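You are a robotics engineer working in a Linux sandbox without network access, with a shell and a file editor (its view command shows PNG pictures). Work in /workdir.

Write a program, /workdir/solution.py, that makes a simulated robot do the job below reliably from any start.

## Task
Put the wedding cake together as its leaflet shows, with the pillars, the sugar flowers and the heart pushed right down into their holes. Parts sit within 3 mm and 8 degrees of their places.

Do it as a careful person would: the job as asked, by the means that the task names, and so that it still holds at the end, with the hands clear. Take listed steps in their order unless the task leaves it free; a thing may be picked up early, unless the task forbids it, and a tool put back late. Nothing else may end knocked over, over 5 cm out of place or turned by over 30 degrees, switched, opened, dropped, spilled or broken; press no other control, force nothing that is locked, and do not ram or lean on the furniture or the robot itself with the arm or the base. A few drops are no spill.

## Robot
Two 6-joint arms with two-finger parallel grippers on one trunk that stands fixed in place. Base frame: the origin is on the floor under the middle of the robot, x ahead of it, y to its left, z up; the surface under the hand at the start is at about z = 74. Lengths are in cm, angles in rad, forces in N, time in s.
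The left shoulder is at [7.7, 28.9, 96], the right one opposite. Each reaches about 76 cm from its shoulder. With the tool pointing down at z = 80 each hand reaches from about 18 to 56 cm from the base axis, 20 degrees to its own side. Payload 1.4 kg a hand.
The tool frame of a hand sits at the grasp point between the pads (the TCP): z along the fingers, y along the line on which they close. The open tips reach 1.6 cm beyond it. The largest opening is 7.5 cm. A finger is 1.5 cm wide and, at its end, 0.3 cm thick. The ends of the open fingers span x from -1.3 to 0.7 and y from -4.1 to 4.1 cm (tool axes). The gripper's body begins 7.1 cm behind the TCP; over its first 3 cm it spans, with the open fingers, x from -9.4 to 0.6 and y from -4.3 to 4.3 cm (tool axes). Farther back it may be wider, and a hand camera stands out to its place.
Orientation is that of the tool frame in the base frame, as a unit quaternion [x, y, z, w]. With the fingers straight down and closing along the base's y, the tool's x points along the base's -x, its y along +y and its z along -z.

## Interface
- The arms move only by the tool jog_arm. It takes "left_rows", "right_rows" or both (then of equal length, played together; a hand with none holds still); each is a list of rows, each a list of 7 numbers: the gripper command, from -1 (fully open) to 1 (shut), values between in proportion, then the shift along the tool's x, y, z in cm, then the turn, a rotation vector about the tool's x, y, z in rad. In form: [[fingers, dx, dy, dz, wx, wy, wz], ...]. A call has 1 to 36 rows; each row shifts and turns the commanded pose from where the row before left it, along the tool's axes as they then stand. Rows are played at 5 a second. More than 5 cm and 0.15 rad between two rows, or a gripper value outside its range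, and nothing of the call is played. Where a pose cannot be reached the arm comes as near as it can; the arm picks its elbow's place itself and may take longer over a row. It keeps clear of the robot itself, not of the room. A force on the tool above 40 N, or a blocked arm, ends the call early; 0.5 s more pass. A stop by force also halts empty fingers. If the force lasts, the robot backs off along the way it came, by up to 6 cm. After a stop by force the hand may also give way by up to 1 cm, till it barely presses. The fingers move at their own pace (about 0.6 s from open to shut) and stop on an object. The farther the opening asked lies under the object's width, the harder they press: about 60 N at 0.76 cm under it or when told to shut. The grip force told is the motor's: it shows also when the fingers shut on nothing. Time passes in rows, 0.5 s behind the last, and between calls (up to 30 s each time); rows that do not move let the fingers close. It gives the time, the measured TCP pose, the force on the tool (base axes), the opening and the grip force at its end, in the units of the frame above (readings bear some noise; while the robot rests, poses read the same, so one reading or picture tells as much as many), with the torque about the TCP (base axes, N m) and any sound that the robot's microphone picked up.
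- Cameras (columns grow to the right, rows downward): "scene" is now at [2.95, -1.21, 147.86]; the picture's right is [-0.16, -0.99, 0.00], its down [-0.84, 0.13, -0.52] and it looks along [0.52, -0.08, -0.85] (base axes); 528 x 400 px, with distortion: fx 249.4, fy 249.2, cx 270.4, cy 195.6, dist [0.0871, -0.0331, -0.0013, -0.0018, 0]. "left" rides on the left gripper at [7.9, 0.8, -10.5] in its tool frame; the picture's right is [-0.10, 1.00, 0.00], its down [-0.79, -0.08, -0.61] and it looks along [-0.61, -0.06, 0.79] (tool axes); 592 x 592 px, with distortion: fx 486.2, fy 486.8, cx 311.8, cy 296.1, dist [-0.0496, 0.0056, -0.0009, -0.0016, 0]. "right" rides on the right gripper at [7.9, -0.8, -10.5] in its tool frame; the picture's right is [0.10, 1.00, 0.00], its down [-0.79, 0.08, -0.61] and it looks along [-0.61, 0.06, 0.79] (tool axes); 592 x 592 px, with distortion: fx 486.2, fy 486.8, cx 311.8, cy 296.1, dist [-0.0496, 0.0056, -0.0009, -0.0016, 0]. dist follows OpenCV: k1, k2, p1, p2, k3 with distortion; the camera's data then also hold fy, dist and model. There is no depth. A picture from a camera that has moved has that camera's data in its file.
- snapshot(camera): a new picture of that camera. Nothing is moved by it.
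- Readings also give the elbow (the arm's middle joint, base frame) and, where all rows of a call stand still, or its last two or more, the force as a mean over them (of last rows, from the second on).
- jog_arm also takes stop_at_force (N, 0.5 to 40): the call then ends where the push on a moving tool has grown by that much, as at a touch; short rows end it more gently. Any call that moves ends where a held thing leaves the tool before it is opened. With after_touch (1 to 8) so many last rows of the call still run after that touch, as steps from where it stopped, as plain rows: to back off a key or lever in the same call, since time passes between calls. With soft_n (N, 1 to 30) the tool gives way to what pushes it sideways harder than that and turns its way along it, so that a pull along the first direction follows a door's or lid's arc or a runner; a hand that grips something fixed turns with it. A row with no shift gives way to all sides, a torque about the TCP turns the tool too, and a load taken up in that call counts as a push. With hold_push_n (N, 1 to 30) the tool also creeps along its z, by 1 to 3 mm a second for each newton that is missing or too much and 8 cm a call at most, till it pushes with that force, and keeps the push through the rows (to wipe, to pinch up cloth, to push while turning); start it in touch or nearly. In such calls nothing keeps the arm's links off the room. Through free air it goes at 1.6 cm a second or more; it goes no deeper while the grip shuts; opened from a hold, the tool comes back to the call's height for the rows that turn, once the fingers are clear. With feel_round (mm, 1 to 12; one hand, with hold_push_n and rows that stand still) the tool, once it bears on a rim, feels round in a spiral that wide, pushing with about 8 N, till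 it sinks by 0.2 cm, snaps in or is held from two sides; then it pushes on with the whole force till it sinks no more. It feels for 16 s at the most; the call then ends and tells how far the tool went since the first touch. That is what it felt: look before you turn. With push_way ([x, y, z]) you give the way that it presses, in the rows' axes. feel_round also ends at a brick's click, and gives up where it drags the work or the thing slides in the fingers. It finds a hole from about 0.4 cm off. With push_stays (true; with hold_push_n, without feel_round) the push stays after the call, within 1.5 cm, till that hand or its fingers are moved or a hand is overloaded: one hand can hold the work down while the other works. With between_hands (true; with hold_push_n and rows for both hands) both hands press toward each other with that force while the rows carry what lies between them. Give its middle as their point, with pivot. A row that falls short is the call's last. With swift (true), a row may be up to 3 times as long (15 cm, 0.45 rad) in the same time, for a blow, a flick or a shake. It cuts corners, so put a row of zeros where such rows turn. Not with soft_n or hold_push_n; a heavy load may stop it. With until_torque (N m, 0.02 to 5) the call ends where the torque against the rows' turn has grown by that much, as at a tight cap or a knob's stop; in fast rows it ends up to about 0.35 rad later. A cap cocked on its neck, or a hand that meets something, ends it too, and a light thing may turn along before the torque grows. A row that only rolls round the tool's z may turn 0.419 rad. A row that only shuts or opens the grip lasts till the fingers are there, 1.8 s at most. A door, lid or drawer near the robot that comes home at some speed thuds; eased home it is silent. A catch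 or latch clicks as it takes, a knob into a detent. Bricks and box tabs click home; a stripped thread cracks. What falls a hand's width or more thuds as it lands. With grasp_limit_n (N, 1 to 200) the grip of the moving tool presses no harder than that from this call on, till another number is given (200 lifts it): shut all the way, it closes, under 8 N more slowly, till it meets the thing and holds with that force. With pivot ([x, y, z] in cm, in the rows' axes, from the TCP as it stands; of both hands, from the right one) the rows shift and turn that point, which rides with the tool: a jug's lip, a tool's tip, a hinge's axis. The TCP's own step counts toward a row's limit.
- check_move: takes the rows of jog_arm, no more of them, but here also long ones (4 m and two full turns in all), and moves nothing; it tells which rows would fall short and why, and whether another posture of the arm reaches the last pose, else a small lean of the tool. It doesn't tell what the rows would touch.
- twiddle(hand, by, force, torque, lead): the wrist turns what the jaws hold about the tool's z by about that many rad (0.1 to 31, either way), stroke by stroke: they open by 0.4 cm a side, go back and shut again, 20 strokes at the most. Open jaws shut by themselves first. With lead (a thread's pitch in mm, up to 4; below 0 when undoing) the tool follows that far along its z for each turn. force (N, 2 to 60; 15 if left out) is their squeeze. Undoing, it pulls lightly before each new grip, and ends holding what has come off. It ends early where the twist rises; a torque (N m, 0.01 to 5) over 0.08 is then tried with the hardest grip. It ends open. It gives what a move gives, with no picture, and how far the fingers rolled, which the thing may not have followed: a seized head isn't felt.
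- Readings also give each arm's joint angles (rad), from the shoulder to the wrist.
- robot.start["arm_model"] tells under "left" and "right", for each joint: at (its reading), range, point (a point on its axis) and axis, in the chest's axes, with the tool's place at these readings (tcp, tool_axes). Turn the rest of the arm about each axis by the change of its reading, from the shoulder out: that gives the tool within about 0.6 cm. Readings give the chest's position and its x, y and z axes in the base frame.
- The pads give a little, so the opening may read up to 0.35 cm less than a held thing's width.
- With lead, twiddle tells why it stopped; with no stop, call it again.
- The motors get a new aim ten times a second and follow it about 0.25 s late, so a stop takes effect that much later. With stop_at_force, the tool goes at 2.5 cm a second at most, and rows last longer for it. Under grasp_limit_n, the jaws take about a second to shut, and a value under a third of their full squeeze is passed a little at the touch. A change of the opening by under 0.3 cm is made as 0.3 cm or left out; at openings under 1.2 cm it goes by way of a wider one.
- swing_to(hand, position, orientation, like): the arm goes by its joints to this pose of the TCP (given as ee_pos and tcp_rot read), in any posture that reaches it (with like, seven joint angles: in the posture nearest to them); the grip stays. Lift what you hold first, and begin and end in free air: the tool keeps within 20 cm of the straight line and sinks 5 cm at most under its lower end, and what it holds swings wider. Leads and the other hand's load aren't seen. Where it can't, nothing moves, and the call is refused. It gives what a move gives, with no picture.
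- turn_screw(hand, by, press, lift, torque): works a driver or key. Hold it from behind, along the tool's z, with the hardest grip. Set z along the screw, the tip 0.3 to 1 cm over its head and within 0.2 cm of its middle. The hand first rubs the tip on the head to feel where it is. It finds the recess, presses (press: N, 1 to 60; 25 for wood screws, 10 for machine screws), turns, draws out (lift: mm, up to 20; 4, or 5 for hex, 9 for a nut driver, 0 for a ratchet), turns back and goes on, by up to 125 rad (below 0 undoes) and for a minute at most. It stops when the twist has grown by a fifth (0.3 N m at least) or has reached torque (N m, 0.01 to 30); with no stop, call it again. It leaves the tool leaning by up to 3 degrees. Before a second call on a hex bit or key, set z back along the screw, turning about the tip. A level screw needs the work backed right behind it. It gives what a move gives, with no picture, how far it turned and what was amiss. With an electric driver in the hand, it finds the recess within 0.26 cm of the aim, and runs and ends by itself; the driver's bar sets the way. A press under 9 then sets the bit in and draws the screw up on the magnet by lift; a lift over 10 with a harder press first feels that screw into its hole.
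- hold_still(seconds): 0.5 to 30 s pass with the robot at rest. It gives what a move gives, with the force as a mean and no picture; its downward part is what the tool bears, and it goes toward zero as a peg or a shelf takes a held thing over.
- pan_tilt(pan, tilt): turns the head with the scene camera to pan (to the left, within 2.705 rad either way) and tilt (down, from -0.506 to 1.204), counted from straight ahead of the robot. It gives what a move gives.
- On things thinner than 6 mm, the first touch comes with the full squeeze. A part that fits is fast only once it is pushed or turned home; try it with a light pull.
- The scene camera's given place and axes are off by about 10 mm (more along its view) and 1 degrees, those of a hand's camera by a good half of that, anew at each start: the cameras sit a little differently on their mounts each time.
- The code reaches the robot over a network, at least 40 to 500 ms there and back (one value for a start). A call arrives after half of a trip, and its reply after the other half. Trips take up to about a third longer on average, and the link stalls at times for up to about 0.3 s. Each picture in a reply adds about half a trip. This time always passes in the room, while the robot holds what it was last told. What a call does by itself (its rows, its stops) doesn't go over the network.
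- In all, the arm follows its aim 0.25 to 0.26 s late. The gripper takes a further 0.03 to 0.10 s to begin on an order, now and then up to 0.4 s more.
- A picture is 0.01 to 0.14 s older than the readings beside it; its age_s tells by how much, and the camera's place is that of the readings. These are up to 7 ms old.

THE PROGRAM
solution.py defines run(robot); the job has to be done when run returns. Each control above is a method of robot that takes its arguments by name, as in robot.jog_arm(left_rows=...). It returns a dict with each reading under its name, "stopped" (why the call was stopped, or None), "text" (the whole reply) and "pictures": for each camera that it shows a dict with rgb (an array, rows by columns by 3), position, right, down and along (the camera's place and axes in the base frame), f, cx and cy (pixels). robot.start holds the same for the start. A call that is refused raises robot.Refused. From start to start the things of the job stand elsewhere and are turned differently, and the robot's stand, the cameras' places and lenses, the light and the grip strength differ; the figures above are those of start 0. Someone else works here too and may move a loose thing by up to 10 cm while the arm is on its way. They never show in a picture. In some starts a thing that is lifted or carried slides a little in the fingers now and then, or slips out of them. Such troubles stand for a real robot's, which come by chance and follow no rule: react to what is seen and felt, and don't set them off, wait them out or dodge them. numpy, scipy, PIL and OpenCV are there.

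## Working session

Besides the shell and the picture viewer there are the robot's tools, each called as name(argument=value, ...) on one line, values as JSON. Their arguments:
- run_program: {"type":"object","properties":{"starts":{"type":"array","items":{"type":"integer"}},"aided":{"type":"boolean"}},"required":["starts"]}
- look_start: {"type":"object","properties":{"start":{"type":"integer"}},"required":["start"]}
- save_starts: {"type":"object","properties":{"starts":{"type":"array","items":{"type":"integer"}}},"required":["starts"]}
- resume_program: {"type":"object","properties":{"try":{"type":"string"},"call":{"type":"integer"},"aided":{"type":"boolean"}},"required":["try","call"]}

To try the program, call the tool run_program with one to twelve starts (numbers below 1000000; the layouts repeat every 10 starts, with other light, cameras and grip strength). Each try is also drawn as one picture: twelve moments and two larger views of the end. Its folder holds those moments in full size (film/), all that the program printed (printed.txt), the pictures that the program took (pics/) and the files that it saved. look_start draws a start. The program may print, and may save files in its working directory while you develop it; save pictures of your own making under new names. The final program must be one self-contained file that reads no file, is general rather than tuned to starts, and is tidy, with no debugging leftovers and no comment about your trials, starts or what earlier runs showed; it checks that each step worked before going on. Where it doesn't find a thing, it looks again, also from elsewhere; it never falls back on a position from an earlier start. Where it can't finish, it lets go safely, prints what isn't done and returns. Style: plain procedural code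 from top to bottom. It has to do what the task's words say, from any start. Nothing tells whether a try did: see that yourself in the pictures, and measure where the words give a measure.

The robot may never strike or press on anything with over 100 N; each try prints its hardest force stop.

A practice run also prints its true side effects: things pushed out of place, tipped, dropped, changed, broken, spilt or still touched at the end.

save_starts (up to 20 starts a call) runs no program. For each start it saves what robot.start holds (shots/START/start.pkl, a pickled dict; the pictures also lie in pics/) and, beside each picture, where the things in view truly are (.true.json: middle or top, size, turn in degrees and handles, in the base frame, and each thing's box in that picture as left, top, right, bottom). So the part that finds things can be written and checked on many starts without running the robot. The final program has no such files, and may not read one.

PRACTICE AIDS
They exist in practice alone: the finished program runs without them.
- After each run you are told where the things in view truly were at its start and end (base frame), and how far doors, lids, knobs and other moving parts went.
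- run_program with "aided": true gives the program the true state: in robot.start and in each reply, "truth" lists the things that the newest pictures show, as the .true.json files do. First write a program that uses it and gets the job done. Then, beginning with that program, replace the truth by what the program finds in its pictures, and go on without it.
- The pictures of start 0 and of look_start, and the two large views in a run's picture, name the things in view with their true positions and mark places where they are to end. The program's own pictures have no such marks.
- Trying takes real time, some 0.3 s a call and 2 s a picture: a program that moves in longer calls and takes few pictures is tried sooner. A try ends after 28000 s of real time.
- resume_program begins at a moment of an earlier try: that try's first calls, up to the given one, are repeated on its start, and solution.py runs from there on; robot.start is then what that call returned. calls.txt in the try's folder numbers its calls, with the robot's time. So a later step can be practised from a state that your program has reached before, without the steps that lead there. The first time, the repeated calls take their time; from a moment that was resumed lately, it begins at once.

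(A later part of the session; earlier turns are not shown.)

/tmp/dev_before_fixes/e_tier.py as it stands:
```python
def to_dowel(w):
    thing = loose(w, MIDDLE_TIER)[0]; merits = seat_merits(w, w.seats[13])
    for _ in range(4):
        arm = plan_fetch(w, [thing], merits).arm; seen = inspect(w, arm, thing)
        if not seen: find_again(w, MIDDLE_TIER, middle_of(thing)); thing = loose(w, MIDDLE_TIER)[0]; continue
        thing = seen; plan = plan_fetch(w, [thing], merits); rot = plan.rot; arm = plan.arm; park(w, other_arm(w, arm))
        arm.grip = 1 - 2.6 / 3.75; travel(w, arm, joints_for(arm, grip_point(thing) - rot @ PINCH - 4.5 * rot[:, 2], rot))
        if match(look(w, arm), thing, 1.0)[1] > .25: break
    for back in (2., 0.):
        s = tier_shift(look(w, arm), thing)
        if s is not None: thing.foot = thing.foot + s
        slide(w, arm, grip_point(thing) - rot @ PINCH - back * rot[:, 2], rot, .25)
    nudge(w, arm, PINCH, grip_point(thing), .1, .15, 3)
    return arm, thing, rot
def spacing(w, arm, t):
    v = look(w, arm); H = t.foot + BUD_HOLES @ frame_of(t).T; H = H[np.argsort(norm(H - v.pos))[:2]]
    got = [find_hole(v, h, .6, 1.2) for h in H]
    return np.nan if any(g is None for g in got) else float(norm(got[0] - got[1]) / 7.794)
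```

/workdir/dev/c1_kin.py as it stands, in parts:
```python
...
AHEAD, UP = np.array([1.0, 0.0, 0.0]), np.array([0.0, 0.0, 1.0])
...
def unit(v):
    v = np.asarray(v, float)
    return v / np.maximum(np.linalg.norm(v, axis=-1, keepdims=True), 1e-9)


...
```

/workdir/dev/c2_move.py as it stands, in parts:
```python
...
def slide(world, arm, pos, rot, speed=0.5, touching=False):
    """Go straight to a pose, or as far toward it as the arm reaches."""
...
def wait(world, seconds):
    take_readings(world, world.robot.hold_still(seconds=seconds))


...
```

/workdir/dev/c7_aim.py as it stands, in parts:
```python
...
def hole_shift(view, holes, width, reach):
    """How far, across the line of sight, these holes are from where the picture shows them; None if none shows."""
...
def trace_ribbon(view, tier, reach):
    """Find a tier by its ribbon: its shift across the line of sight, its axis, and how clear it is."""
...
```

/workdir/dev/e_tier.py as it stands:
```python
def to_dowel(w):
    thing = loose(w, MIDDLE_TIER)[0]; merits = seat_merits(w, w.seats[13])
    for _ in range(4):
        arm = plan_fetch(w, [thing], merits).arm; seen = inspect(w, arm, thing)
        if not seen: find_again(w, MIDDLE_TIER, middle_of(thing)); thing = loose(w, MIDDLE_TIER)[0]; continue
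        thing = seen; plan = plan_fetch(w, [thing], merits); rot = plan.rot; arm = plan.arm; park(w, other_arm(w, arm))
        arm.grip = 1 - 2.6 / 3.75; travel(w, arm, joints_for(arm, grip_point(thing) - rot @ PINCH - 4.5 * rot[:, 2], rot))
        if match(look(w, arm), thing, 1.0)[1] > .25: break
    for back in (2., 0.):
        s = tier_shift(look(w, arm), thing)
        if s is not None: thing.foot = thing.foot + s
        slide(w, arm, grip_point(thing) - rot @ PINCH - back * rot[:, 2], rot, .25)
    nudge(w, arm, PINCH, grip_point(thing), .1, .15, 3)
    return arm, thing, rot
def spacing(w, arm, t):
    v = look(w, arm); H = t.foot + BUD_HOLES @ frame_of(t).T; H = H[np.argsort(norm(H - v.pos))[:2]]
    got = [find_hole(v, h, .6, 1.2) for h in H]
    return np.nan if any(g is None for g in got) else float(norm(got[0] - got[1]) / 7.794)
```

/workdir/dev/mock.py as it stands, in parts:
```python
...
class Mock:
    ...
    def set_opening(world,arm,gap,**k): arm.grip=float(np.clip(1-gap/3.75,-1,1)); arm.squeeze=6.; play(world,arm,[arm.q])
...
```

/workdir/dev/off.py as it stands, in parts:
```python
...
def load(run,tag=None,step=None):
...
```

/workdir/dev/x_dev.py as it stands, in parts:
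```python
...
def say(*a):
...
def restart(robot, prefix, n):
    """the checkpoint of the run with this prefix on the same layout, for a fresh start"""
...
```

run_program(starts=[52,53,57,58], aided=true)

```text
start 52: the program ran to its end; ended at 261 s after 195 calls; force stops 0; side effects: none; picture: runs/054_start52/film.png
truly, at the start (base frame, cm): bottom cake tier middle [45.5, -5.0, 78.1], turned -90.0 degrees; middle cake tier middle [54.3, 17.5, 78.7], turned -75.0 degrees; top cake tier middle [39.0, 44.4, 76.6], turned -39.0 degrees; cake pillar middle [44.7, 33.6, 80.7], turned -94.0 degrees; pillar collar middle [28.5, 3.5, 74.8], turned -63.0 degrees; cake pillar middle [50.7, 33.1, 80.7], turned -94.0 degrees; pillar collar middle [27.7, -13.3, 74.8], turned -153.0 degrees; cake pillar middle [56.7, 32.7, 80.7], turned -94.0 degrees; pillar collar middle [37.6, 23.7, 74.8], turned -106.0 degrees; sugar rose middle [28.5, -42.4, 76.2], turned -42.0 degrees; sugar rose middle [51.3, -49.3, 76.2], turned 26.0 degrees; sugar rose middle [29.4, -50.6, 76.1], turned -25.0 degrees; sugar rose middle [26.7, -19.2, 76.2], turned -113.0 degrees; sugar rose middle [43.6, -55.1, 75.3], turned -152.0 degrees; sugar rose middle [43.8, -49.7, 76.2], turned 21.0 degrees; sugar rosebud middle [27.0, -37.7, 76.0], turned 91.0 degrees
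truly, at the end (base frame, cm): bottom cake tier middle [45.5, -5.0, 78.1], turned -90.0 degrees; middle cake tier middle [54.0, 17.1, 78.7], turned -78.0 degrees; top cake tier middle [39.0, 44.4, 76.6], turned -39.0 degrees; cake pillar middle [44.7, 33.6, 80.7], turned -94.0 degrees; pillar collar middle [28.5, 3.5, 74.8], turned -63.0 degrees; cake pillar middle [50.7, 33.1, 80.7], turned -94.0 degrees; pillar collar middle [27.7, -13.3, 74.8], turned -153.0 degrees; cake pillar middle [56.7, 32.7, 80.7], turned -94.0 degrees; pillar collar middle [37.6, 23.7, 74.8], turned -106.0 degrees; sugar rose middle [28.5, -42.4, 76.2], turned -42.0 degrees; sugar rose middle [51.3, -49.3, 76.2], turned 26.0 degrees; sugar rose middle [29.4, -50.6, 76.1], turned -25.0 degrees; sugar rose middle [26.7, -19.2, 76.2], turned -113.0 degrees; sugar rose middle [43.6, -55.1, 75.3], turned -152.0 degrees; sugar rose middle [43.8, -49.7, 76.2], turned 21.0 degrees; sugar rosebud middle [27.0, -37.7, 76.0], turned 91.0 degrees

start 53: the program ran to its end; ended at 283 s after 184 calls; force stops 0; side effects: cake mid broken; picture: runs/054_start53/film.png
truly, at the start (base frame, cm): bottom cake tier middle [45.5, -5.0, 78.1], turned -90.0 degrees; middle cake tier middle [50.0, 17.9, 78.7], turned -71.0 degrees; top cake tier middle [31.9, 24.1, 76.6], turned -147.0 degrees; cake pillar middle [37.3, 36.9, 80.7], turned -97.0 degrees; pillar collar middle [62.3, 21.3, 74.8], turned -114.0 degrees; cake pillar middle [43.2, 36.2, 80.7], turned -97.0 degrees; pillar collar middle [32.2, 10.3, 74.8], turned 9.0 degrees; cake pillar middle [49.2, 35.6, 80.7], turned -97.0 degrees; pillar collar middle [29.9, 35.9, 74.8], turned 8.0 degrees; sugar rose middle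 [49.6, -43.0, 76.2], turned 149.0 degrees; sugar rose middle [50.2, -24.1, 76.2], turned -104.0 degrees; sugar rose middle [28.6, -50.0, 75.0], turned -96.0 degrees; sugar rose middle [27.5, 4.6, 76.2], turned -7.0 degrees; sugar rose middle [32.9, -42.2, 76.1], turned 58.0 degrees; sugar rose middle [43.8, -28.0, 77.0], turned -90.0 degrees; sugar rosebud middle [28.7, -4.0, 76.1], turned -23.0 degrees
truly, at the end (base frame, cm): bottom cake tier middle [45.5, -5.0, 78.1], turned -90.0 degrees; middle cake tier middle [49.9, 18.0, 78.7], turned -73.0 degrees; top cake tier middle [31.9, 24.1, 76.6], turned -147.0 degrees; cake pillar middle [37.3, 36.9, 80.7], turned -97.0 degrees; pillar collar middle [62.3, 21.3, 74.8], turned -114.0 degrees; cake pillar middle [43.2, 36.2, 80.7], turned -97.0 degrees; pillar collar middle [32.2, 10.3, 74.8], turned 9.0 degrees; cake pillar middle [49.2, 35.6, 80.7], turned -97.0 degrees; pillar collar middle [29.9, 35.9, 74.8], turned 8.0 degrees; sugar rose middle [49.6, -43.0, 76.2], turned 149.0 degrees; sugar rose middle [50.2, -24.1, 76.2], turned -104.0 degrees; sugar rose middle [28.6, -50.0, 75.0], turned -96.0 degrees; sugar rose middle [27.5, 4.6, 76.2], turned -7.0 degrees; sugar rose middle [32.9, -42.2, 76.1], turned 58.0 degrees; sugar rose middle [43.8, -28.0, 77.0], turned -90.0 degrees; sugar rosebud middle [28.7, -4.0, 76.1], turned -23.0 degrees

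start 57: the program ran to its end; ended at 244 s after 156 calls; force stops 0; side effects: cake mid broken; picture: runs/054_start57/film.png
truly, at the start (base frame, cm): bottom cake tier middle [50.5, -10.0, 78.1], turned -90.0 degrees; middle cake tier middle [62.8, 11.8, 78.7], turned -82.0 degrees; top cake tier middle [40.9, 16.7, 76.6], turned 132.0 degrees; cake pillar middle [55.4, 30.8, 80.7], turned -107.0 degrees; pillar collar middle [34.4, -11.3, 74.8], turned -151.0 degrees; pillar collar middle [47.0, 27.5, 74.8], turned -179.0 degrees; pillar collar middle [31.9, 18.3, 74.8], turned -123.0 degrees; sugar rose middle [54.5, -51.9, 76.2], turned -64.0 degrees; sugar rose middle [50.3, -25.3, 75.3], turned 56.0 degrees; sugar rose middle [32.5, -40.5, 76.2], turned 63.0 degrees; sugar rose middle [55.0, -25.1, 76.2], turned -8.0 degrees; sugar rose middle [30.7, -47.3, 76.2], turned -67.0 degrees; sugar rose middle [54.8, -37.5, 76.2], turned 79.0 degrees; sugar rosebud middle [35.4, -52.5, 76.1], turned 131.0 degrees; sugar rosebud middle [47.0, -58.1, 76.0], turned 108.0 degrees; sugar rosebud middle [33.0, -23.2, 76.0], turned 155.0 degrees
truly, at the end (base frame, cm): bottom cake tier middle [50.5, -10.0, 78.1], turned -90.0 degrees; middle cake tier middle [62.7, 11.8, 78.7], turned -83.0 degrees; top cake tier middle [40.9, 16.7, 76.6], turned 132.0 degrees; cake pillar middle [55.4, 30.8, 80.7], turned -107.0 degrees; pillar collar middle [34.4, -11.3, 74.8], turned -151.0 degrees; pillar collar middle [47.0, 27.5, 74.8], turned -179.0 degrees; pillar collar middle [31.9, 18.3, 74.8], turned -123.0 degrees; sugar rose middle [54.5, -51.9, 76.2], turned -64.0 degrees; sugar rose middle [50.3, -25.3, 75.3], turned 56.0 degrees;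 sugar rose middle [32.5, -40.5, 76.2], turned 63.0 degrees; sugar rose middle [55.0, -25.1, 76.2], turned -8.0 degrees; sugar rose middle [30.7, -47.3, 76.2], turned -67.0 degrees; sugar rose middle [54.8, -37.5, 76.2], turned 79.0 degrees; sugar rosebud middle [35.4, -52.5, 76.1], turned 131.0 degrees; sugar rosebud middle [47.0, -58.1, 76.0], turned 108.0 degrees; sugar rosebud middle [33.0, -23.2, 76.0], turned 155.0 degrees

start 58: the program ran to its end; ended at 206 s after 142 calls; force stops 0; side effects: cake mid broken; picture: runs/054_start58/film.png
truly, at the start (base frame, cm): bottom cake tier middle [45.5, 0.0, 78.1], turned -90.0 degrees; middle cake tier middle [60.3, 20.8, 78.7], turned 1.0 degrees; top cake tier middle [36.4, 37.5, 76.6], turned -75.0 degrees; cake pillar middle [48.1, 41.0, 80.7], turned -106.0 degrees; pillar collar middle [29.3, 13.7, 74.8], turned -113.0 degrees; pillar collar middle [38.2, 27.0, 74.8], turned 25.0 degrees; cake pillar middle [59.6, 37.7, 80.7], turned -106.0 degrees; pillar collar middle [28.3, 29.6, 74.8], turned -126.0 degrees; sugar rose middle [39.1, -19.7, 77.0], turned 34.0 degrees; sugar rose middle [50.6, -19.4, 76.2], turned 98.0 degrees; sugar rose middle [26.8, -36.4, 76.2], turned 91.0 degrees; sugar rose middle [32.6, -46.6, 76.2], turned -152.0 degrees; sugar rose middle [39.4, -44.8, 76.2], turned 169.0 degrees; sugar rose middle [28.3, -31.0, 76.2], turned -180.0 degrees; sugar rosebud middle [49.8, -35.4, 76.0], turned -69.0 degrees; sugar rosebud middle [29.9, -13.5, 76.0], turned 121.0 degrees
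truly, at the end (base frame, cm): bottom cake tier middle [45.5, 0.0, 78.1], turned -90.0 degrees; middle cake tier middle [60.0, 20.9, 78.7], turned 4.0 degrees; top cake tier middle [36.4, 37.5, 76.6], turned -75.0 degrees; cake pillar middle [48.1, 41.0, 80.7], turned -106.0 degrees; pillar collar middle [29.3, 13.7, 74.8], turned -113.0 degrees; cake pillar middle [53.8, 39.4, 80.7], turned -106.0 degrees; pillar collar middle [38.2, 27.0, 74.8], turned 25.0 degrees; cake pillar middle [59.6, 37.7, 80.7], turned -106.0 degrees; pillar collar middle [28.3, 29.6, 74.8], turned -126.0 degrees; sugar rose middle [39.1, -19.7, 77.0], turned 34.0 degrees; sugar rose middle [50.6, -19.4, 76.2], turned 98.0 degrees; sugar rose middle [26.8, -36.4, 76.2], turned 91.0 degrees; sugar rose middle [32.6, -46.6, 76.2], turned -152.0 degrees; sugar rose middle [39.4, -44.8, 76.2], turned 169.0 degrees; sugar rose middle [28.3, -31.0, 76.2], turned -180.0 degrees; sugar rosebud middle [49.8, -35.4, 76.0], turned -69.0 degrees
```

```bash
cd /workdir; for d in runs/054_*; do echo "-- $d"; grep '^L' $d/log.txt | cut -c3-; done
```

```text
-- runs/054_start52
8 4.46 3.0s 1.17/6.0 1.00/17.9 0.94/6.5 0.94/6.7 0.94/6.9 dent 0
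8 2.95 2.5s 1.03/5.0 1.02/4.3 1.00/3.9 1.00/3.9 1.00/3.6 dent 0
8 2.21 2.2s 1.05/3.6 1.03/4.1 1.02/4.1 1.02/3.6 1.02/3.7 dent 0
8 1.62 1.8s 1.03/5.8 1.02/4.1 1.00/3.9 1.00/3.7 1.00/4.5 dent 0
10 1.60 1.7s 1.03/5.7 0.97/8.4 0.96/6.9 0.94/6.5 0.94/6.7 dent -0
10 2.15 2.1s 1.03/10.4 0.97/7.0 0.96/6.6 0.96/6.6 0.96/6.8 dent 0
10 2.95 2.5s 1.00/6.0 0.97/10.0 0.94/8.0 0.94/7.8 0.94/7.4 dent 0
10 4.54 3.7s 1.03/5.3 0.97/7.7 0.96/6.5 0.96/6.6 0.96/6.7 dent 1
12 2.95 2.6s 0.99/9.0 0.94/10.5 0.93/9.3 0.93/8.3 0.93/9.1 dent 0
12 2.23 1.4s 1.17/7.5 0.94/10.5 0.92/9.3 0.92/9.7 0.92/9.1 dent 1
12 4.51 3.7s 0.99/9.1 0.94/9.6 0.92/9.5 0.92/8.9 0.92/8.8 dent 0
12 1.63 1.0s 1.17/7.5 0.94/8.0 0.94/7.6 0.94/7.5 0.94/7.8 dent 0
14 4.54 3.3s 1.09/11.0 0.92/24.4 0.82/20.6 BAD dent 5
14 3.03 2.4s 1.03/9.4 0.82/24.0 BAD dent 6
14 2.33 1.6s 0.99/15.7 0.89/10.3 0.85/8.9 0.85/8.6 0.85/9.1 dent 6
14 1.80 1.2s 1.02/11.6 0.85/29.6 BAD dent 6
17 2.33 1.7s 0.97/16.4 0.79/32.8 BAD dent 8
17 2.98 2.0s 0.93/28.8 0.76/20.2 BAD dent 9
17 1.66 1.2s 0.93/18.4 0.82/12.3 0.66/35.0 BAD dent 15
-- runs/054_start53
8 3.02 3.0s 1.00/7.0 0.97/6.1 0.97/6.2 0.97/6.0 0.97/6.2 dent -0
8 4.49 3.8s 1.05/16.1 0.97/7.3 0.97/7.0 0.96/6.5 0.96/6.6 dent -0
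8 1.86 2.1s 1.00/6.5 0.99/5.9 0.97/5.9 0.97/6.0 0.97/5.4 dent -0
8 2.18 2.3s 1.01/5.6 0.99/6.1 0.99/5.2 0.99/5.2 0.99/5.2 dent -0
10 1.69 1.3s 1.13/7.5 0.97/20.3 0.88/9.4 0.90/9.8 0.90/10.3 dent 2
10 4.50 3.9s 0.95/7.9 0.94/7.2 0.94/7.0 0.94/7.1 0.94/7.4 dent 2
10 3.03 2.4s 1.07/9.6 0.99/6.2 0.83/22.7 BAD dent 6
10 2.22 1.9s 1.01/9.0 0.95/6.0 0.78/25.6 BAD dent 8
12 2.27 1.9s 0.92/16.6 0.83/9.4 0.82/8.7 0.82/8.3 0.82/8.2 dent 8
12 1.72 1.5s 0.94/14.6 0.85/9.4 0.82/8.2 0.82/8.3 0.82/8.8 dent 8
12 4.52 3.2s 0.99/7.3 0.78/20.5 BAD dent 8
12 2.96 2.2s 0.97/8.8 0.79/26.6 BAD dent 9
14 1.66 1.3s 0.92/16.0 0.82/10.9 0.81/10.1 0.81/9.6 0.81/9.9 dent 9
14 3.00 2.3s 0.87/24.4 BAD dent 9
14 4.51 3.4s 0.97/7.7 0.77/22.0 BAD dent 9
14 2.26 1.7s 0.90/18.9 0.79/13.5 BAD dent 9
17 2.99 2.3s 0.88/24.1 BAD dent 9
17 4.52 3.3s 0.86/23.7 BAD dent 9
17 2.31 1.8s 0.94/15.1 0.74/30.2 BAD dent 11
17 1.79 1.6s 0.81/26.2 BAD dent 12
-- runs/054_start57
8 4.55 3.9s 1.01/5.7 1.01/5.5 0.98/5.1 0.98/5.7 0.98/5.6 dent -0
8 1.57 1.4s 1.12/7.4 1.01/28.2 0.88/19.1 BAD dent 3
8 2.94 2.3s 0.94/19.3 0.91/8.5 0.91/8.2 0.91/8.2 0.91/8.5 dent 4
8 2.20 2.3s 0.98/5.1 0.94/4.7 0.94/4.5 0.94/4.4 0.94/5.1 dent 4
10 4.44 3.4s 0.94/18.7 0.88/8.0 0.91/9.8 0.91/9.1 0.91/9.1 dent 3
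10 3.01 2.3s 0.98/18.5 0.91/8.7 0.91/8.6 0.91/8.2 0.91/8.8 dent 3
10 2.31 2.2s 0.94/19.7 0.88/10.2 0.88/10.2 0.88/10.0 0.88/10.1 dent 3
10 1.57 1.4s 1.08/6.4 0.88/19.2 BAD dent 5
12 2.97 2.5s 0.91/20.1 0.80/11.2 0.80/11.4 0.80/11.5 0.80/11.7 dent 8
12 2.31 1.8s 0.91/18.4 0.84/8.3 0.84/8.2 0.84/8.7 0.84/8.0 dent 8
12 1.65 1.7s 0.84/21.1 BAD dent 8
12 4.51 4.1s 0.84/11.1 0.80/9.6 0.80/9.4 0.80/9.9 0.80/9.7 dent 8
14 4.51 3.4s 0.88/21.7 BAD dent 8
14 1.78 1.4s 0.94/11.7 0.88/7.6 0.70/30.5 BAD dent 13
14 3.01 2.3s 0.77/30.3 BAD dent 12
14 2.31 1.8s 0.88/12.0 0.73/37.8 BAD dent 15
-- runs/054_start58
8 3.04 2.8s 1.00/4.3 1.00/4.4 1.00/4.9 1.00/4.0 1.00/4.4 dent -1
8 4.50 3.1s 1.06/17.4 0.98/5.3 0.98/5.3 0.98/5.0 0.98/5.1 dent -1
8 2.18 2.2s 1.06/4.3 1.03/3.6 1.03/3.6 1.03/3.0 1.03/3.4 dent -1
8 1.63 1.8s 1.06/4.2 1.04/2.9 1.03/5.2 1.01/3.7 1.01/4.2 dent -1
10 4.51 3.6s 1.02/6.3 0.98/5.0 0.94/8.7 0.94/8.8 0.94/8.3 dent -0
10 2.24 1.6s 1.15/5.5 0.94/8.7 0.94/8.4 0.94/8.5 0.94/8.7 dent -0
10 3.04 2.9s 1.04/6.1 0.98/8.5 0.96/7.3 0.96/6.8 0.95/6.9 dent -0
10 1.66 1.1s 1.15/5.7 0.94/8.6 0.94/8.7 0.94/7.8 0.94/8.3 dent -0
12 3.04 2.1s 1.09/11.9 1.01/6.9 0.84/25.2 BAD dent 6
12 1.63 1.3s 0.94/20.9 0.84/9.6 0.84/9.7 0.85/10.2 0.85/10.0 dent 7
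12 4.55 3.2s 1.02/7.5 0.82/21.7 BAD dent 8
12 2.21 1.7s 0.94/22.1 0.77/10.8 0.78/11.4 0.78/11.8 0.79/11.8 dent 12
14 4.49 3.1s 0.96/9.8 0.76/29.1 BAD dent 14
```

```bash
cd /workdir; cat > dev/e42.py <<'E'
def run(robot):
    w = restart(robot, '047', 13); arm, thing, rot = to_dowel(w)
    gf = lambda: '%.2f/%.1f' % (arm.gap, arm.squeeze)
    s0 = spacing(w, arm, thing); dent = 0
    for L, a in [(8, 4.5), (8, 3.7), (8, 5.3), (7, 4.5)] * 3 + [(9, 4.5), (9, 3.7), (9, 5.3), (9, 2.2)]:
        set_opening(w, arm, a, grasp_limit_n=200); wait(w, .5); g = arm.gap; t0 = w.reply['time_s']
        set_opening(w, arm, 0, grasp_limit_n=L); r = [gf()]; F = [0, arm.squeeze]
        while len(F) < 5 or max(F[-2:]) > 13:
            if arm.squeeze > 13 and (arm.gap < 0.9 or F[-2] > 13): r.append('BAD'); break
            wait(w, .5); F.append(arm.squeeze); r.append(gf())
        if max(F) > 19 or arm.gap < .93:
            set_opening(w, arm, 2.6); wait(w, 2); dent = 1 - spacing(w, arm, thing) / s0; r.append('dent %.0f' % (100 * dent))
        say('L', L, '%.1f' % g, *r)
        if not dent < .1: break
    arm.grip = 1 - 2.8 / 3.75; slide(w, arm, arm.pos - 5 * rot[:, 2], rot, .3)
E
./mk dev/e_tier.py dev/e42.py
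```

```text
(no output)
```

run_program(starts=[50,51,54,55,56,59], aided=true)

```text
start 50: the program ran to its end; ended at 81 s after 45 calls; force stops 0; side effects: cake mid broken; picture: runs/055_start50/film.png
truly, at the start (base frame, cm): bottom cake tier middle [53.3, -3.4, 78.1], turned -90.0 degrees; middle cake tier middle [59.9, 18.2, 78.7], turned -178.0 degrees; top cake tier middle [45.4, 23.3, 76.6], turned -170.0 degrees; cake pillar middle [42.8, 34.1, 80.7], turned -94.0 degrees; pillar collar middle [38.7, 12.3, 74.8], turned 71.0 degrees; cake pillar middle [48.8, 33.7, 80.7], turned -94.0 degrees; pillar collar middle [37.6, 23.2, 74.8], turned 8.0 degrees; cake pillar middle [54.8, 33.3, 80.7], turned -94.0 degrees; pillar collar middle [32.5, 21.8, 74.8], turned -141.0 degrees; sugar rose middle [46.5, -48.7, 76.1], turned 143.0 degrees; sugar rose middle [57.9, -33.7, 76.1], turned 170.0 degrees; sugar rose middle [38.6, -54.9, 76.2], turned -23.0 degrees; sugar rose middle [35.1, 2.2, 76.2], turned -28.0 degrees; sugar rose middle [55.8, -38.5, 75.0], turned -112.0 degrees; sugar rose middle [47.3, -56.7, 76.2], turned -161.0 degrees; sugar rosebud middle [33.5, -33.8, 76.0], turned 93.0 degrees
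truly, at the end (base frame, cm): bottom cake tier middle [53.3, -3.4, 78.1], turned -90.0 degrees; middle cake tier middle [59.8, 18.1, 78.7], turned -178.0 degrees; top cake tier middle [45.4, 23.3, 76.6], turned -170.0 degrees; cake pillar middle [42.8, 34.1, 80.7], turned -94.0 degrees; pillar collar middle [38.7, 12.3, 74.8], turned 71.0 degrees; cake pillar middle [48.8, 33.7, 80.7], turned -94.0 degrees; pillar collar middle [37.6, 23.2, 74.8], turned 8.0 degrees; cake pillar middle [54.8, 33.3, 80.7], turned -94.0 degrees; pillar collar middle [32.5, 21.8, 74.8], turned -141.0 degrees; sugar rose middle [46.5, -48.7, 76.1], turned 143.0 degrees; sugar rose middle [57.9, -33.7, 76.1], turned 170.0 degrees; sugar rose middle [38.6, -54.9, 76.2], turned -23.0 degrees; sugar rose middle [35.1, 2.2, 76.2], turned -28.0 degrees; sugar rose middle [55.8, -38.5, 75.0], turned -112.0 degrees; sugar rose middle [47.3, -56.7, 76.2], turned -161.0 degrees; sugar rosebud middle [33.5, -33.8, 76.0], turned 93.0 degrees

start 51: the program ran to its end; ended at 203 s after 135 calls; force stops 0; side effects: cake mid broken; picture: runs/055_start51/film.png
truly, at the start (base frame, cm): bottom cake tier middle [45.5, 5.0, 78.1], turned -90.0 degrees; middle cake tier middle [47.9, 28.4, 78.7], turned -82.0 degrees; top cake tier middle [41.3, 53.0, 76.6], turned 126.0 degrees; cake pillar middle [39.5, 41.5, 80.7], turned -90.0 degrees; pillar collar middle [26.9, 19.5, 74.8], turned -71.0 degrees; cake pillar middle [45.5, 41.5, 80.7], turned -90.0 degrees; pillar collar middle [28.1, 29.5, 74.8], turned -43.0 degrees; cake pillar middle [51.5, 41.5, 80.7], turned -90.0 degrees; pillar collar middle [50.3, 52.8, 74.8], turned 134.0 degrees; sugar rose middle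 [28.6, 6.7, 76.2], turned -82.0 degrees; sugar rose middle [32.1, -9.5, 75.0], turned 161.0 degrees; sugar rose middle [31.2, -41.6, 76.2], turned 49.0 degrees; sugar rose middle [51.6, -28.2, 76.0], turned -44.0 degrees; sugar rose middle [34.6, -37.6, 76.2], turned 50.0 degrees; sugar rose middle [49.6, -25.5, 76.1], turned 111.0 degrees; sugar rosebud middle [27.8, -14.9, 76.1], turned 177.0 degrees
truly, at the end (base frame, cm): bottom cake tier middle [45.5, 5.0, 78.1], turned -90.0 degrees; middle cake tier middle [47.6, 28.4, 78.7], turned -83.0 degrees; top cake tier middle [41.3, 53.0, 76.6], turned 126.0 degrees; cake pillar middle [39.5, 41.5, 80.7], turned -90.0 degrees; pillar collar middle [26.9, 19.5, 74.8], turned -71.0 degrees; cake pillar middle [45.5, 41.5, 80.7], turned -90.0 degrees; pillar collar middle [28.1, 29.5, 74.8], turned -43.0 degrees; cake pillar middle [51.5, 41.5, 80.7], turned -90.0 degrees; pillar collar middle [50.3, 52.8, 74.8], turned 134.0 degrees; sugar rose middle [28.6, 6.7, 76.2], turned -82.0 degrees; sugar rose middle [32.1, -9.5, 75.0], turned 161.0 degrees; sugar rose middle [31.2, -41.6, 76.2], turned 49.0 degrees; sugar rose middle [51.6, -28.2, 76.0], turned -44.0 degrees; sugar rose middle [34.6, -37.6, 76.2], turned 50.0 degrees; sugar rose middle [49.6, -25.5, 76.1], turned 111.0 degrees; sugar rosebud middle [27.8, -14.9, 76.1], turned 177.0 degrees

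start 54: the program ran to its end; ended at 188 s after 116 calls; force stops 0; side effects: cake mid broken; picture: runs/055_start54/film.png
truly, at the start (base frame, cm): bottom cake tier middle [57.5, 0.8, 78.1], turned -92.0 degrees; middle cake tier middle [58.5, 23.3, 78.7], turned 86.0 degrees; top cake tier middle [39.7, 8.3, 76.6], turned 87.0 degrees; cake pillar middle [53.8, 39.8, 80.7], turned -81.0 degrees; pillar collar middle [43.5, 27.7, 74.8], turned 80.0 degrees; cake pillar middle [59.7, 40.8, 80.7], turned -81.0 degrees; pillar collar middle [43.4, 17.0, 74.8], turned -31.0 degrees; pillar collar middle [40.6, 46.2, 74.8], turned -97.0 degrees; sugar rose middle [38.5, -9.4, 76.2], turned -4.0 degrees; sugar rose middle [41.3, -44.7, 76.1], turned 131.0 degrees; sugar rose middle [59.5, -37.9, 76.2], turned 172.0 degrees; sugar rose middle [61.9, -32.2, 76.3], turned 133.0 degrees; sugar rose middle [49.7, -47.4, 76.2], turned 116.0 degrees; sugar rose middle [36.4, -24.4, 75.3], turned 99.0 degrees; sugar rosebud middle [37.7, -30.8, 76.0], turned 24.0 degrees; sugar rosebud middle [37.0, -15.1, 76.0], turned 82.0 degrees
truly, at the end (base frame, cm): bottom cake tier middle [57.5, 0.8, 78.1], turned -92.0 degrees; middle cake tier middle [58.4, 23.3, 78.7], turned 89.0 degrees; top cake tier middle [39.7, 8.3, 76.6], turned 87.0 degrees; cake pillar middle [53.8, 39.8, 80.7], turned -81.0 degrees; pillar collar middle [43.5, 27.7, 74.8], turned 80.0 degrees; cake pillar middle [59.7, 40.8, 80.7], turned -81.0 degrees; pillar collar middle [43.4, 17.0, 74.8], turned -31.0 degrees; cake pillar middle [65.6, 41.7, 80.7], turned -81.0 degrees; pillar collar middle [40.6, 46.2, 74.8], turned -97.0 degrees; sugar rose middle [38.5,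 -9.4, 76.2], turned -4.0 degrees; sugar rose middle [41.3, -44.7, 76.1], turned 131.0 degrees; sugar rose middle [59.5, -37.9, 76.2], turned 172.0 degrees; sugar rose middle [61.9, -32.2, 76.3], turned 133.0 degrees; sugar rose middle [49.7, -47.4, 76.2], turned 116.0 degrees; sugar rose middle [36.4, -24.4, 75.3], turned 99.0 degrees; sugar rosebud middle [37.7, -30.8, 76.0], turned 24.0 degrees

start 55: the program ran to its end; ended at 64 s after 35 calls; force stops 0; side effects: cake mid broken; picture: runs/055_start55/film.png
truly, at the start (base frame, cm): bottom cake tier middle [40.5, -5.0, 78.1], turned -90.0 degrees; middle cake tier middle [58.8, 17.4, 78.7], turned -6.0 degrees; top cake tier middle [30.5, 12.9, 76.6], turned 71.0 degrees; cake pillar middle [27.2, 23.9, 80.7], turned -90.0 degrees; pillar collar middle [22.7, 8.2, 74.8], turned -106.0 degrees; cake pillar middle [33.2, 23.9, 80.7], turned -90.0 degrees; pillar collar middle [30.2, 44.8, 74.8], turned 12.0 degrees; cake pillar middle [39.2, 23.8, 80.7], turned -90.0 degrees; pillar collar middle [46.1, 39.4, 74.8], turned -31.0 degrees; sugar rose middle [23.5, -22.2, 76.2], turned 71.0 degrees; sugar rose middle [21.0, -45.2, 76.2], turned 115.0 degrees; sugar rose middle [25.1, -36.7, 77.0], turned 132.0 degrees; sugar rose middle [39.1, -57.3, 75.3], turned 33.0 degrees; sugar rose middle [34.0, -35.1, 77.0], turned 150.0 degrees; sugar rose middle [44.7, -37.7, 76.2], turned -124.0 degrees; sugar rosebud middle [31.9, -13.7, 75.4], turned 132.0 degrees
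truly, at the end (base frame, cm): bottom cake tier middle [40.5, -5.0, 78.1], turned -90.0 degrees; middle cake tier middle [58.8, 17.5, 78.7], turned -6.0 degrees; top cake tier middle [30.5, 12.9, 76.6], turned 71.0 degrees; cake pillar middle [27.2, 23.9, 80.7], turned -90.0 degrees; pillar collar middle [22.7, 8.2, 74.8], turned -106.0 degrees; cake pillar middle [33.2, 23.9, 80.7], turned -90.0 degrees; pillar collar middle [30.2, 44.8, 74.8], turned 12.0 degrees; cake pillar middle [39.2, 23.8, 80.7], turned -90.0 degrees; pillar collar middle [46.1, 39.4, 74.8], turned -31.0 degrees; sugar rose middle [23.5, -22.2, 76.2], turned 71.0 degrees; sugar rose middle [21.0, -45.2, 76.2], turned 115.0 degrees; sugar rose middle [25.1, -36.7, 77.0], turned 132.0 degrees; sugar rose middle [39.1, -57.3, 75.3], turned 33.0 degrees; sugar rose middle [34.0, -35.1, 77.0], turned 150.0 degrees; sugar rose middle [44.7, -37.7, 76.2], turned -124.0 degrees; sugar rosebud middle [31.9, -13.7, 75.4], turned 132.0 degrees

start 56: the program ran to its end; ended at 74 s after 45 calls; force stops 0; side effects: cake mid broken; picture: runs/055_start56/film.png
truly, at the start (base frame, cm): bottom cake tier middle [49.3, 6.1, 78.1], turned -90.0 degrees; middle cake tier middle [63.0, 28.4, 78.7], turned -179.0 degrees; top cake tier middle [49.8, 24.4, 76.6], turned 62.0 degrees; cake pillar middle [36.1, 37.4, 80.7], turned -88.0 degrees; pillar collar middle [31.5, 29.7, 74.8], turned -158.0 degrees; cake pillar middle [42.1, 37.7, 80.7], turned -88.0 degrees; pillar collar middle [37.5, 24.1, 74.8], turned 128.0 degrees; cake pillar middle [48.1, 37.9, 80.7], turned -88.0 degrees; pillar collar middle [30.2, 13.3, 74.8], turned -157.0 degrees; sugar rose middle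 [32.3, 6.9, 76.2], turned 127.0 degrees; sugar rose middle [48.2, -36.0, 75.3], turned -177.0 degrees; sugar rose middle [27.6, -26.1, 76.2], turned 63.0 degrees; sugar rose middle [45.5, -10.3, 76.2], turned -50.0 degrees; sugar rose middle [28.0, -14.4, 76.2], turned -105.0 degrees; sugar rose middle [49.7, -29.3, 75.0], turned -101.0 degrees; sugar rosebud middle [31.4, -0.1, 76.1], turned 132.0 degrees
truly, at the end (base frame, cm): bottom cake tier middle [49.3, 6.1, 78.1], turned -90.0 degrees; middle cake tier middle [63.0, 28.3, 78.7], turned -179.0 degrees; top cake tier middle [49.8, 24.4, 76.6], turned 62.0 degrees; cake pillar middle [36.1, 37.4, 80.7], turned -88.0 degrees; pillar collar middle [31.5, 29.7, 74.8], turned -158.0 degrees; cake pillar middle [42.1, 37.7, 80.7], turned -88.0 degrees; pillar collar middle [37.5, 24.1, 74.8], turned 128.0 degrees; cake pillar middle [48.1, 37.9, 80.7], turned -88.0 degrees; pillar collar middle [30.2, 13.3, 74.8], turned -157.0 degrees; sugar rose middle [32.3, 6.9, 76.2], turned 127.0 degrees; sugar rose middle [48.2, -36.0, 75.3], turned -177.0 degrees; sugar rose middle [27.6, -26.1, 76.2], turned 63.0 degrees; sugar rose middle [45.5, -10.3, 76.2], turned -50.0 degrees; sugar rose middle [28.0, -14.4, 76.2], turned -105.0 degrees; sugar rose middle [49.7, -29.3, 75.0], turned -101.0 degrees; sugar rosebud middle [31.4, -0.1, 76.1], turned 132.0 degrees

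start 59: the program ran to its end; ended at 205 s after 131 calls; force stops 0; side effects: cake mid broken; picture: runs/055_start59/film.png
truly, at the start (base frame, cm): bottom cake tier middle [45.5, 0.0, 78.1], turned -90.0 degrees; middle cake tier middle [48.5, 21.1, 78.7], turned 86.0 degrees; top cake tier middle [46.5, 46.3, 76.6], turned -103.0 degrees; cake pillar middle [40.9, 37.2, 80.7], turned -96.0 degrees; pillar collar middle [28.3, 43.3, 74.8], turned 23.0 degrees; cake pillar middle [46.8, 36.6, 80.7], turned -96.0 degrees; pillar collar middle [29.3, 17.8, 74.8], turned -54.0 degrees; cake pillar middle [52.8, 36.0, 80.7], turned -96.0 degrees; pillar collar middle [35.6, 16.6, 74.8], turned -68.0 degrees; sugar rose middle [27.6, -10.5, 76.2], turned -29.0 degrees; sugar rose middle [25.3, -28.1, 76.2], turned -44.0 degrees; sugar rose middle [50.9, -31.7, 75.3], turned 120.0 degrees; sugar rose middle [43.0, -15.3, 76.2], turned -2.0 degrees; sugar rose middle [32.1, -44.8, 76.2], turned 162.0 degrees; sugar rosebud middle [27.7, -1.8, 76.1], turned 39.0 degrees; sugar rosebud middle [31.8, -41.6, 76.0], turned 177.0 degrees
truly, at the end (base frame, cm): bottom cake tier middle [45.5, 0.0, 78.1], turned -90.0 degrees; middle cake tier middle [48.5, 20.9, 78.7], turned 88.0 degrees; top cake tier middle [46.5, 46.3, 76.6], turned -103.0 degrees; cake pillar middle [40.9, 37.2, 80.7], turned -96.0 degrees; pillar collar middle [28.3, 43.3, 74.8], turned 23.0 degrees; cake pillar middle [46.8, 36.6, 80.7], turned -96.0 degrees; pillar collar middle [29.3, 17.8, 74.8], turned -54.0 degrees; cake pillar middle [52.8, 36.0, 80.7], turned -96.0 degrees; pillar collar middle [35.6, 16.6, 74.8], turned -68.0 degrees; sugar rose middle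 [27.6, -10.5, 76.2], turned -29.0 degrees; sugar rose middle [25.3, -28.1, 76.2], turned -44.0 degrees; sugar rose middle [50.9, -31.7, 75.3], turned 120.0 degrees; sugar rose middle [43.0, -15.3, 76.2], turned -2.0 degrees; sugar rose middle [32.1, -44.8, 76.2], turned 162.0 degrees; sugar rose middle [50.2, -23.6, 76.2], turned 1.0 degrees; sugar rosebud middle [27.7, -1.8, 76.1], turned 39.0 degrees
```

```bash
cd /workdir; for d in runs/055_*; do echo "-- $d"; grep '^L' $d/log.txt | cut -c3- | awk '{ if ($0~/dent/) print; else printf "%s@%s:%s>%s  ",$1,$2,$3,$NF}'; echo; done
```

```text
-- runs/055_start50
8 4.5 1.05/21.5 0.93/7.4 0.93/7.4 0.93/8.0 dent 0
8@3.8:1.05/9.9>0.96/5.3  8 5.4 0.81/29.7 BAD dent 9
7 4.5 0.74/42.7 BAD dent 17

-- runs/055_start51
8@4.5:0.98/6.4>0.97/5.2  8@3.7:1.00/5.8>0.98/4.6  8@5.3:1.06/5.3>0.97/7.3  7 4.5 1.03/33.7 0.98/4.0 1.00/4.0 1.00/4.0 dent -0
8@4.5:1.07/17.0>0.96/6.1  8 3.7 1.13/8.5 1.06/4.8 0.89/20.3 BAD dent 1
8 5.3 1.10/6.8 0.98/23.5 0.86/16.9 BAD dent 2
7@4.5:1.03/18.3>0.94/6.5  8@4.5:0.96/6.6>0.94/5.8  8 3.7 1.07/9.9 0.98/5.7 0.97/4.8 0.82/24.4 BAD dent 6
8 5.3 0.91/20.1 0.76/9.4 0.78/10.8 0.78/10.3 dent 9
7 4.5 0.90/16.8 0.82/5.7 0.83/5.4 0.83/5.5 dent 9
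9 4.5 0.97/6.3 0.80/26.6 BAD dent 9
9 3.7 0.86/23.2 BAD dent 9
9 5.3 0.86/5.6 0.85/4.9 0.85/5.5 0.85/4.8 dent 9
9 2.3 0.98/14.2 0.77/19.5 BAD dent 9

-- runs/055_start54
8@4.5:1.15/5.4>0.94/7.3  8@3.6:1.01/7.2>0.97/5.7  8@5.3:1.15/5.3>0.94/8.3  7 4.5 1.04/35.5 1.01/5.0 1.01/5.4 1.01/4.6 dent 1
8@4.5:1.08/16.8>0.97/6.3  8@3.7:0.94/4.5>0.94/10.2  8 5.3 1.12/8.4 1.04/5.0 0.90/21.9 0.83/18.8 BAD dent 5
7@4.5:1.01/16.3>0.94/5.8  8 4.5 0.97/15.9 0.90/8.0 0.90/7.6 0.90/7.7 dent 5
8@3.7:0.97/6.2>0.94/4.7  8 5.3 1.08/4.7 0.90/15.6 0.86/9.3 0.86/9.2 dent 5
7 4.5 0.97/17.8 0.90/4.6 0.90/5.6 0.90/5.7 dent 6
9 4.5 1.04/9.7 0.97/6.3 0.90/31.2 0.76/25.4 BAD dent 12

-- runs/055_start55
8 4.5 1.10/9.0 1.03/5.0 0.84/21.9 BAD dent 6
8 3.7 0.99/7.7 0.93/5.4 0.75/28.7 BAD dent 13

-- runs/055_start56
8@4.5:1.12/4.3>0.94/7.8  8@3.7:1.12/3.4>0.94/8.3  8 5.3 1.08/6.6 0.94/25.5 0.83/20.4 BAD dent 6
7 4.5 0.79/37.0 BAD dent 11

-- runs/055_start59
8@4.5:1.15/5.5>0.96/6.3  8@3.7:1.07/3.6>1.01/5.1  8 5.3 1.12/9.0 1.06/5.3 0.86/22.5 BAD dent 3
7 4.5 1.01/20.1 0.91/6.5 0.91/7.4 0.91/7.0 dent 3
8 4.5 0.91/42.2 0.91/5.2 0.93/5.9 0.93/5.8 dent 3
8@3.7:0.99/3.8>0.96/4.2  8 5.3 1.01/20.8 0.91/5.8 0.91/6.1 0.91/6.7 dent 3
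7 4.5 0.98/17.4 0.91/6.2 0.91/6.6 0.91/6.9 dent 3
8 4.5 0.98/17.1 0.91/6.2 0.91/6.8 0.91/6.4 dent 3
8@3.7:0.99/4.1>0.98/3.7  8 5.3 1.07/7.5 1.02/4.6 0.83/22.3 BAD dent 6
7 4.5 0.91/44.8 0.90/5.7 0.90/6.6 0.90/6.8 dent 6
9 4.5 0.94/39.1 0.91/6.0 0.91/5.1 0.91/5.5 dent 6
9 3.7 0.91/20.9 0.78/10.5 0.78/10.6 0.80/10.9 dent 11
```

```bash
cd /workdir; cat dev/ed.py; dev/o <<'E'
import glob
for d in sorted(glob.glob('runs/052_start6*'))+sorted(glob.glob('runs/045_start4[1689]')):
    try: V=load(d[5:],'sits',14)
    except: continue
    for v in V:
        t=th(v.thing); T=[x for x in v.truth or [] if x['name']=='top cake tier']
        s,a,c=trace_ribbon(v,t,0.8); print(d[-2:],'%.2f'%c,s,a[:2],'el %.2f'%unit(v.pos-t.foot)[2],'| hole',hole_shift(v,[t.foot+5.2*UP],.6,1.2),T and (T[0]['centre'][2],T[0].get('tilt')))
E
```

```text
def sub(p,*pairs):
    p='/workdir/dev/'+p; s=open(p).read()
    for a,b in zip(pairs[::2],pairs[1::2]):
        assert s.count(a)==1,(p,a,s.count(a)); s=s.replace(a,b)
    open(p,'w').write(s)
def between(p,a,b,new):
    p='/workdir/dev/'+p; s=open(p).read(); i=s.index(a); j=s.index(b,i+1) if b else len(s)
    open(p,'w').write(s[:i]+new+s[j:])
60 -0.08 [0.04 0.03 0.08] [-0.    0.03] el 0.46 | hole [-0.01 -0.02 -0.09] (95.9, 0)
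61 -0.08 [-0.09  0.01  0.05] [0.01 0.02] el 0.43 | hole [ 0.05  0.   -0.  ] (95.9, 0)
62 -0.13 [-0.01  0.07 -0.04] [ 0.04 -0.01] el 0.45 | hole [ 0.01 -0.04  0.03] (95.9, 0)
63 -0.55 [0. 0. 0.] [0. 0.] el 0.42 | hole None (76.6, 0)
63 -0.55 [0. 0. 0.] [0. 0.] el 0.53 | hole [0.38 0.59 0.6 ] (76.6, 0)
63 -0.55 [0. 0. 0.] [0. 0.] el 0.54 | hole [ 0.17  0.42 -1.02] (76.6, 0)
63 -0.55 [0. 0. 0.] [0. 0.] el 0.54 | hole None []
63 -0.55 [0. 0. 0.] [0. 0.] el 0.53 | hole [0.25 0.3  0.29] []
65 0.41 [ 0.02 -0.02  0.07] [0.02 0.01] el 0.32 | hole None (95.9, 0)
65 -0.32 [-0.04  0.07 -0.08] [ 0.05 -0.  ] el 0.51 | hole [ 0.   -0.08  0.03] (95.9, 0)
67 0.40 [-0.03 -0.01  0.1 ] [ 0.   -0.01] el 0.26 | hole None (95.9, 0)
67 -0.31 [-0.07  0.11 -0.22] [ 0.02 -0.04] el 0.53 | hole [ 0.04 -0.07  0.19] (95.9, 0)
68 -0.41 [ 0.03 -0.04  0.01] [0.03 0.01] el 0.44 | hole [-0.04  0.07  0.03] (95.9, 0)
69 -0.55 [0. 0. 0.] [0. 0.] el 0.47 | hole [-0.17 -0.17 -0.6 ] (96.0, 90)
69 -0.55 [0. 0. 0.] [0. 0.] el 0.54 | hole [ 0.6  -0.56 -0.85] (96.0, 90)
69 -0.55 [-0.38 -0.03 -0.64] [-0. -0.] el 0.56 | hole None (96.0, 90)
69 -0.55 [0. 0. 0.] [0. 0.] el 0.46 | hole [-0.06 -0.11  0.11] (96.0, 90)
41 -0.06 [-0.02  0.03 -0.01] [0.04 0.01] el 0.45 | hole [-0.01  0.   -0.02] (95.9, 0)
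41 -0.01 [-0.08  0.03 -0.09] [0.03 0.02] el 0.47 | hole [ 0.04 -0.02  0.06] (95.9, 0)
41 -0.55 [ 0.03 -0.16  0.14] [ 0.   -0.05] el 0.55 | hole [ 0.06  0.24 -0.08] (95.9, 0)
41 -0.37 [ 0.02  0.1  -0.08] [ 0.03 -0.03] el 0.51 | hole [-0.02 -0.08  0.08] (95.9, 0)
41 -0.31 [-0.05 -0.02 -0.11] [0.03 0.01] el 0.49 | hole [0.03 0.03 0.12] (95.9, 0)
41 -0.30 [ 0.13 -0.2  -0.2 ] [0.02 0.05] el 0.53 | hole [-0.16  0.14  0.13] (95.9, 0)
41 -0.55 [ 0.03 -0.19  0.01] [ 0.03 -0.04] el 0.56 | hole [-0.02  0.31  0.03] (95.9, 0)
46 -0.23 [-0.01 -0.12 -0.06] [0.07 0.  ] el 0.45 | hole [-0.04  0.15 -0.05] (95.9, 0)
46 -0.43 [-0.18  0.39 -0.26] [0.04 0.02] el 0.47 | hole [ 0.14 -0.44  0.21] (95.9, 0)
46 -0.55 [-0.05  0.08  0.12] [-0.04  0.02] el 0.53 | hole [ 0.2  -0.04 -0.01] (95.9, 0)
46 -0.55 [ 0.33  0.46 -0.09] [ 0.03 -0.04] el 0.57 | hole [-0.31 -0.4   0.02] (95.9, 0)
46 -0.53 [-0.23  0.44  0.03] [0.02 0.01] el 0.52 | hole [ 0.27 -0.41  0.06] (95.9, 0)
46 -0.55 [ 0.02 -0.02  0.  ] [0.01 0.04] el 0.53 | hole [ 0.03 -0.02  0.02] (95.9, 0)
46 -0.55 [ 0.02  0.18 -0.05] [0.03 0.  ] el 0.48 | hole [-0.03 -0.2   0.06] (95.9, 0)
48 -0.06 [-0.02 -0.04 -0.07] [ 0.03 -0.01] el 0.41 | hole [0.03 0.1  0.21] (95.9, 0)
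48 -0.55 [0.19 0.67 0.51] [-0.03 -0.01] el 0.55 | hole [ 0.02 -0.62 -0.26] (95.9, 0)
48 -0.55 [0.41 0.19 0.51] [ 0.01 -0.03] el 0.48 | hole [-0.45  0.01 -0.21] (95.9, 0)
48 -0.55 [-0.35 -0.23 -0.18] [0.3 0.1] el 0.53 | hole [-0.78 -0.93 -0.01] (95.9, 0)
48 -0.55 [0.11 0.37 0.33] [0.03 0.08] el 0.52 | hole [ 0.06 -0.61 -0.23] (95.9, 0)
48 -0.55 [0.3  0.14 0.6 ] [-0.05 -0.01] el 0.52 | hole [-0.06 -0.09 -0.25] (95.9, 0)
48 -0.38 [0.66 0.26 0.28] [0. 0.] el 0.48 | hole [-0.69 -0.14 -0.12] (95.9, 0)
```

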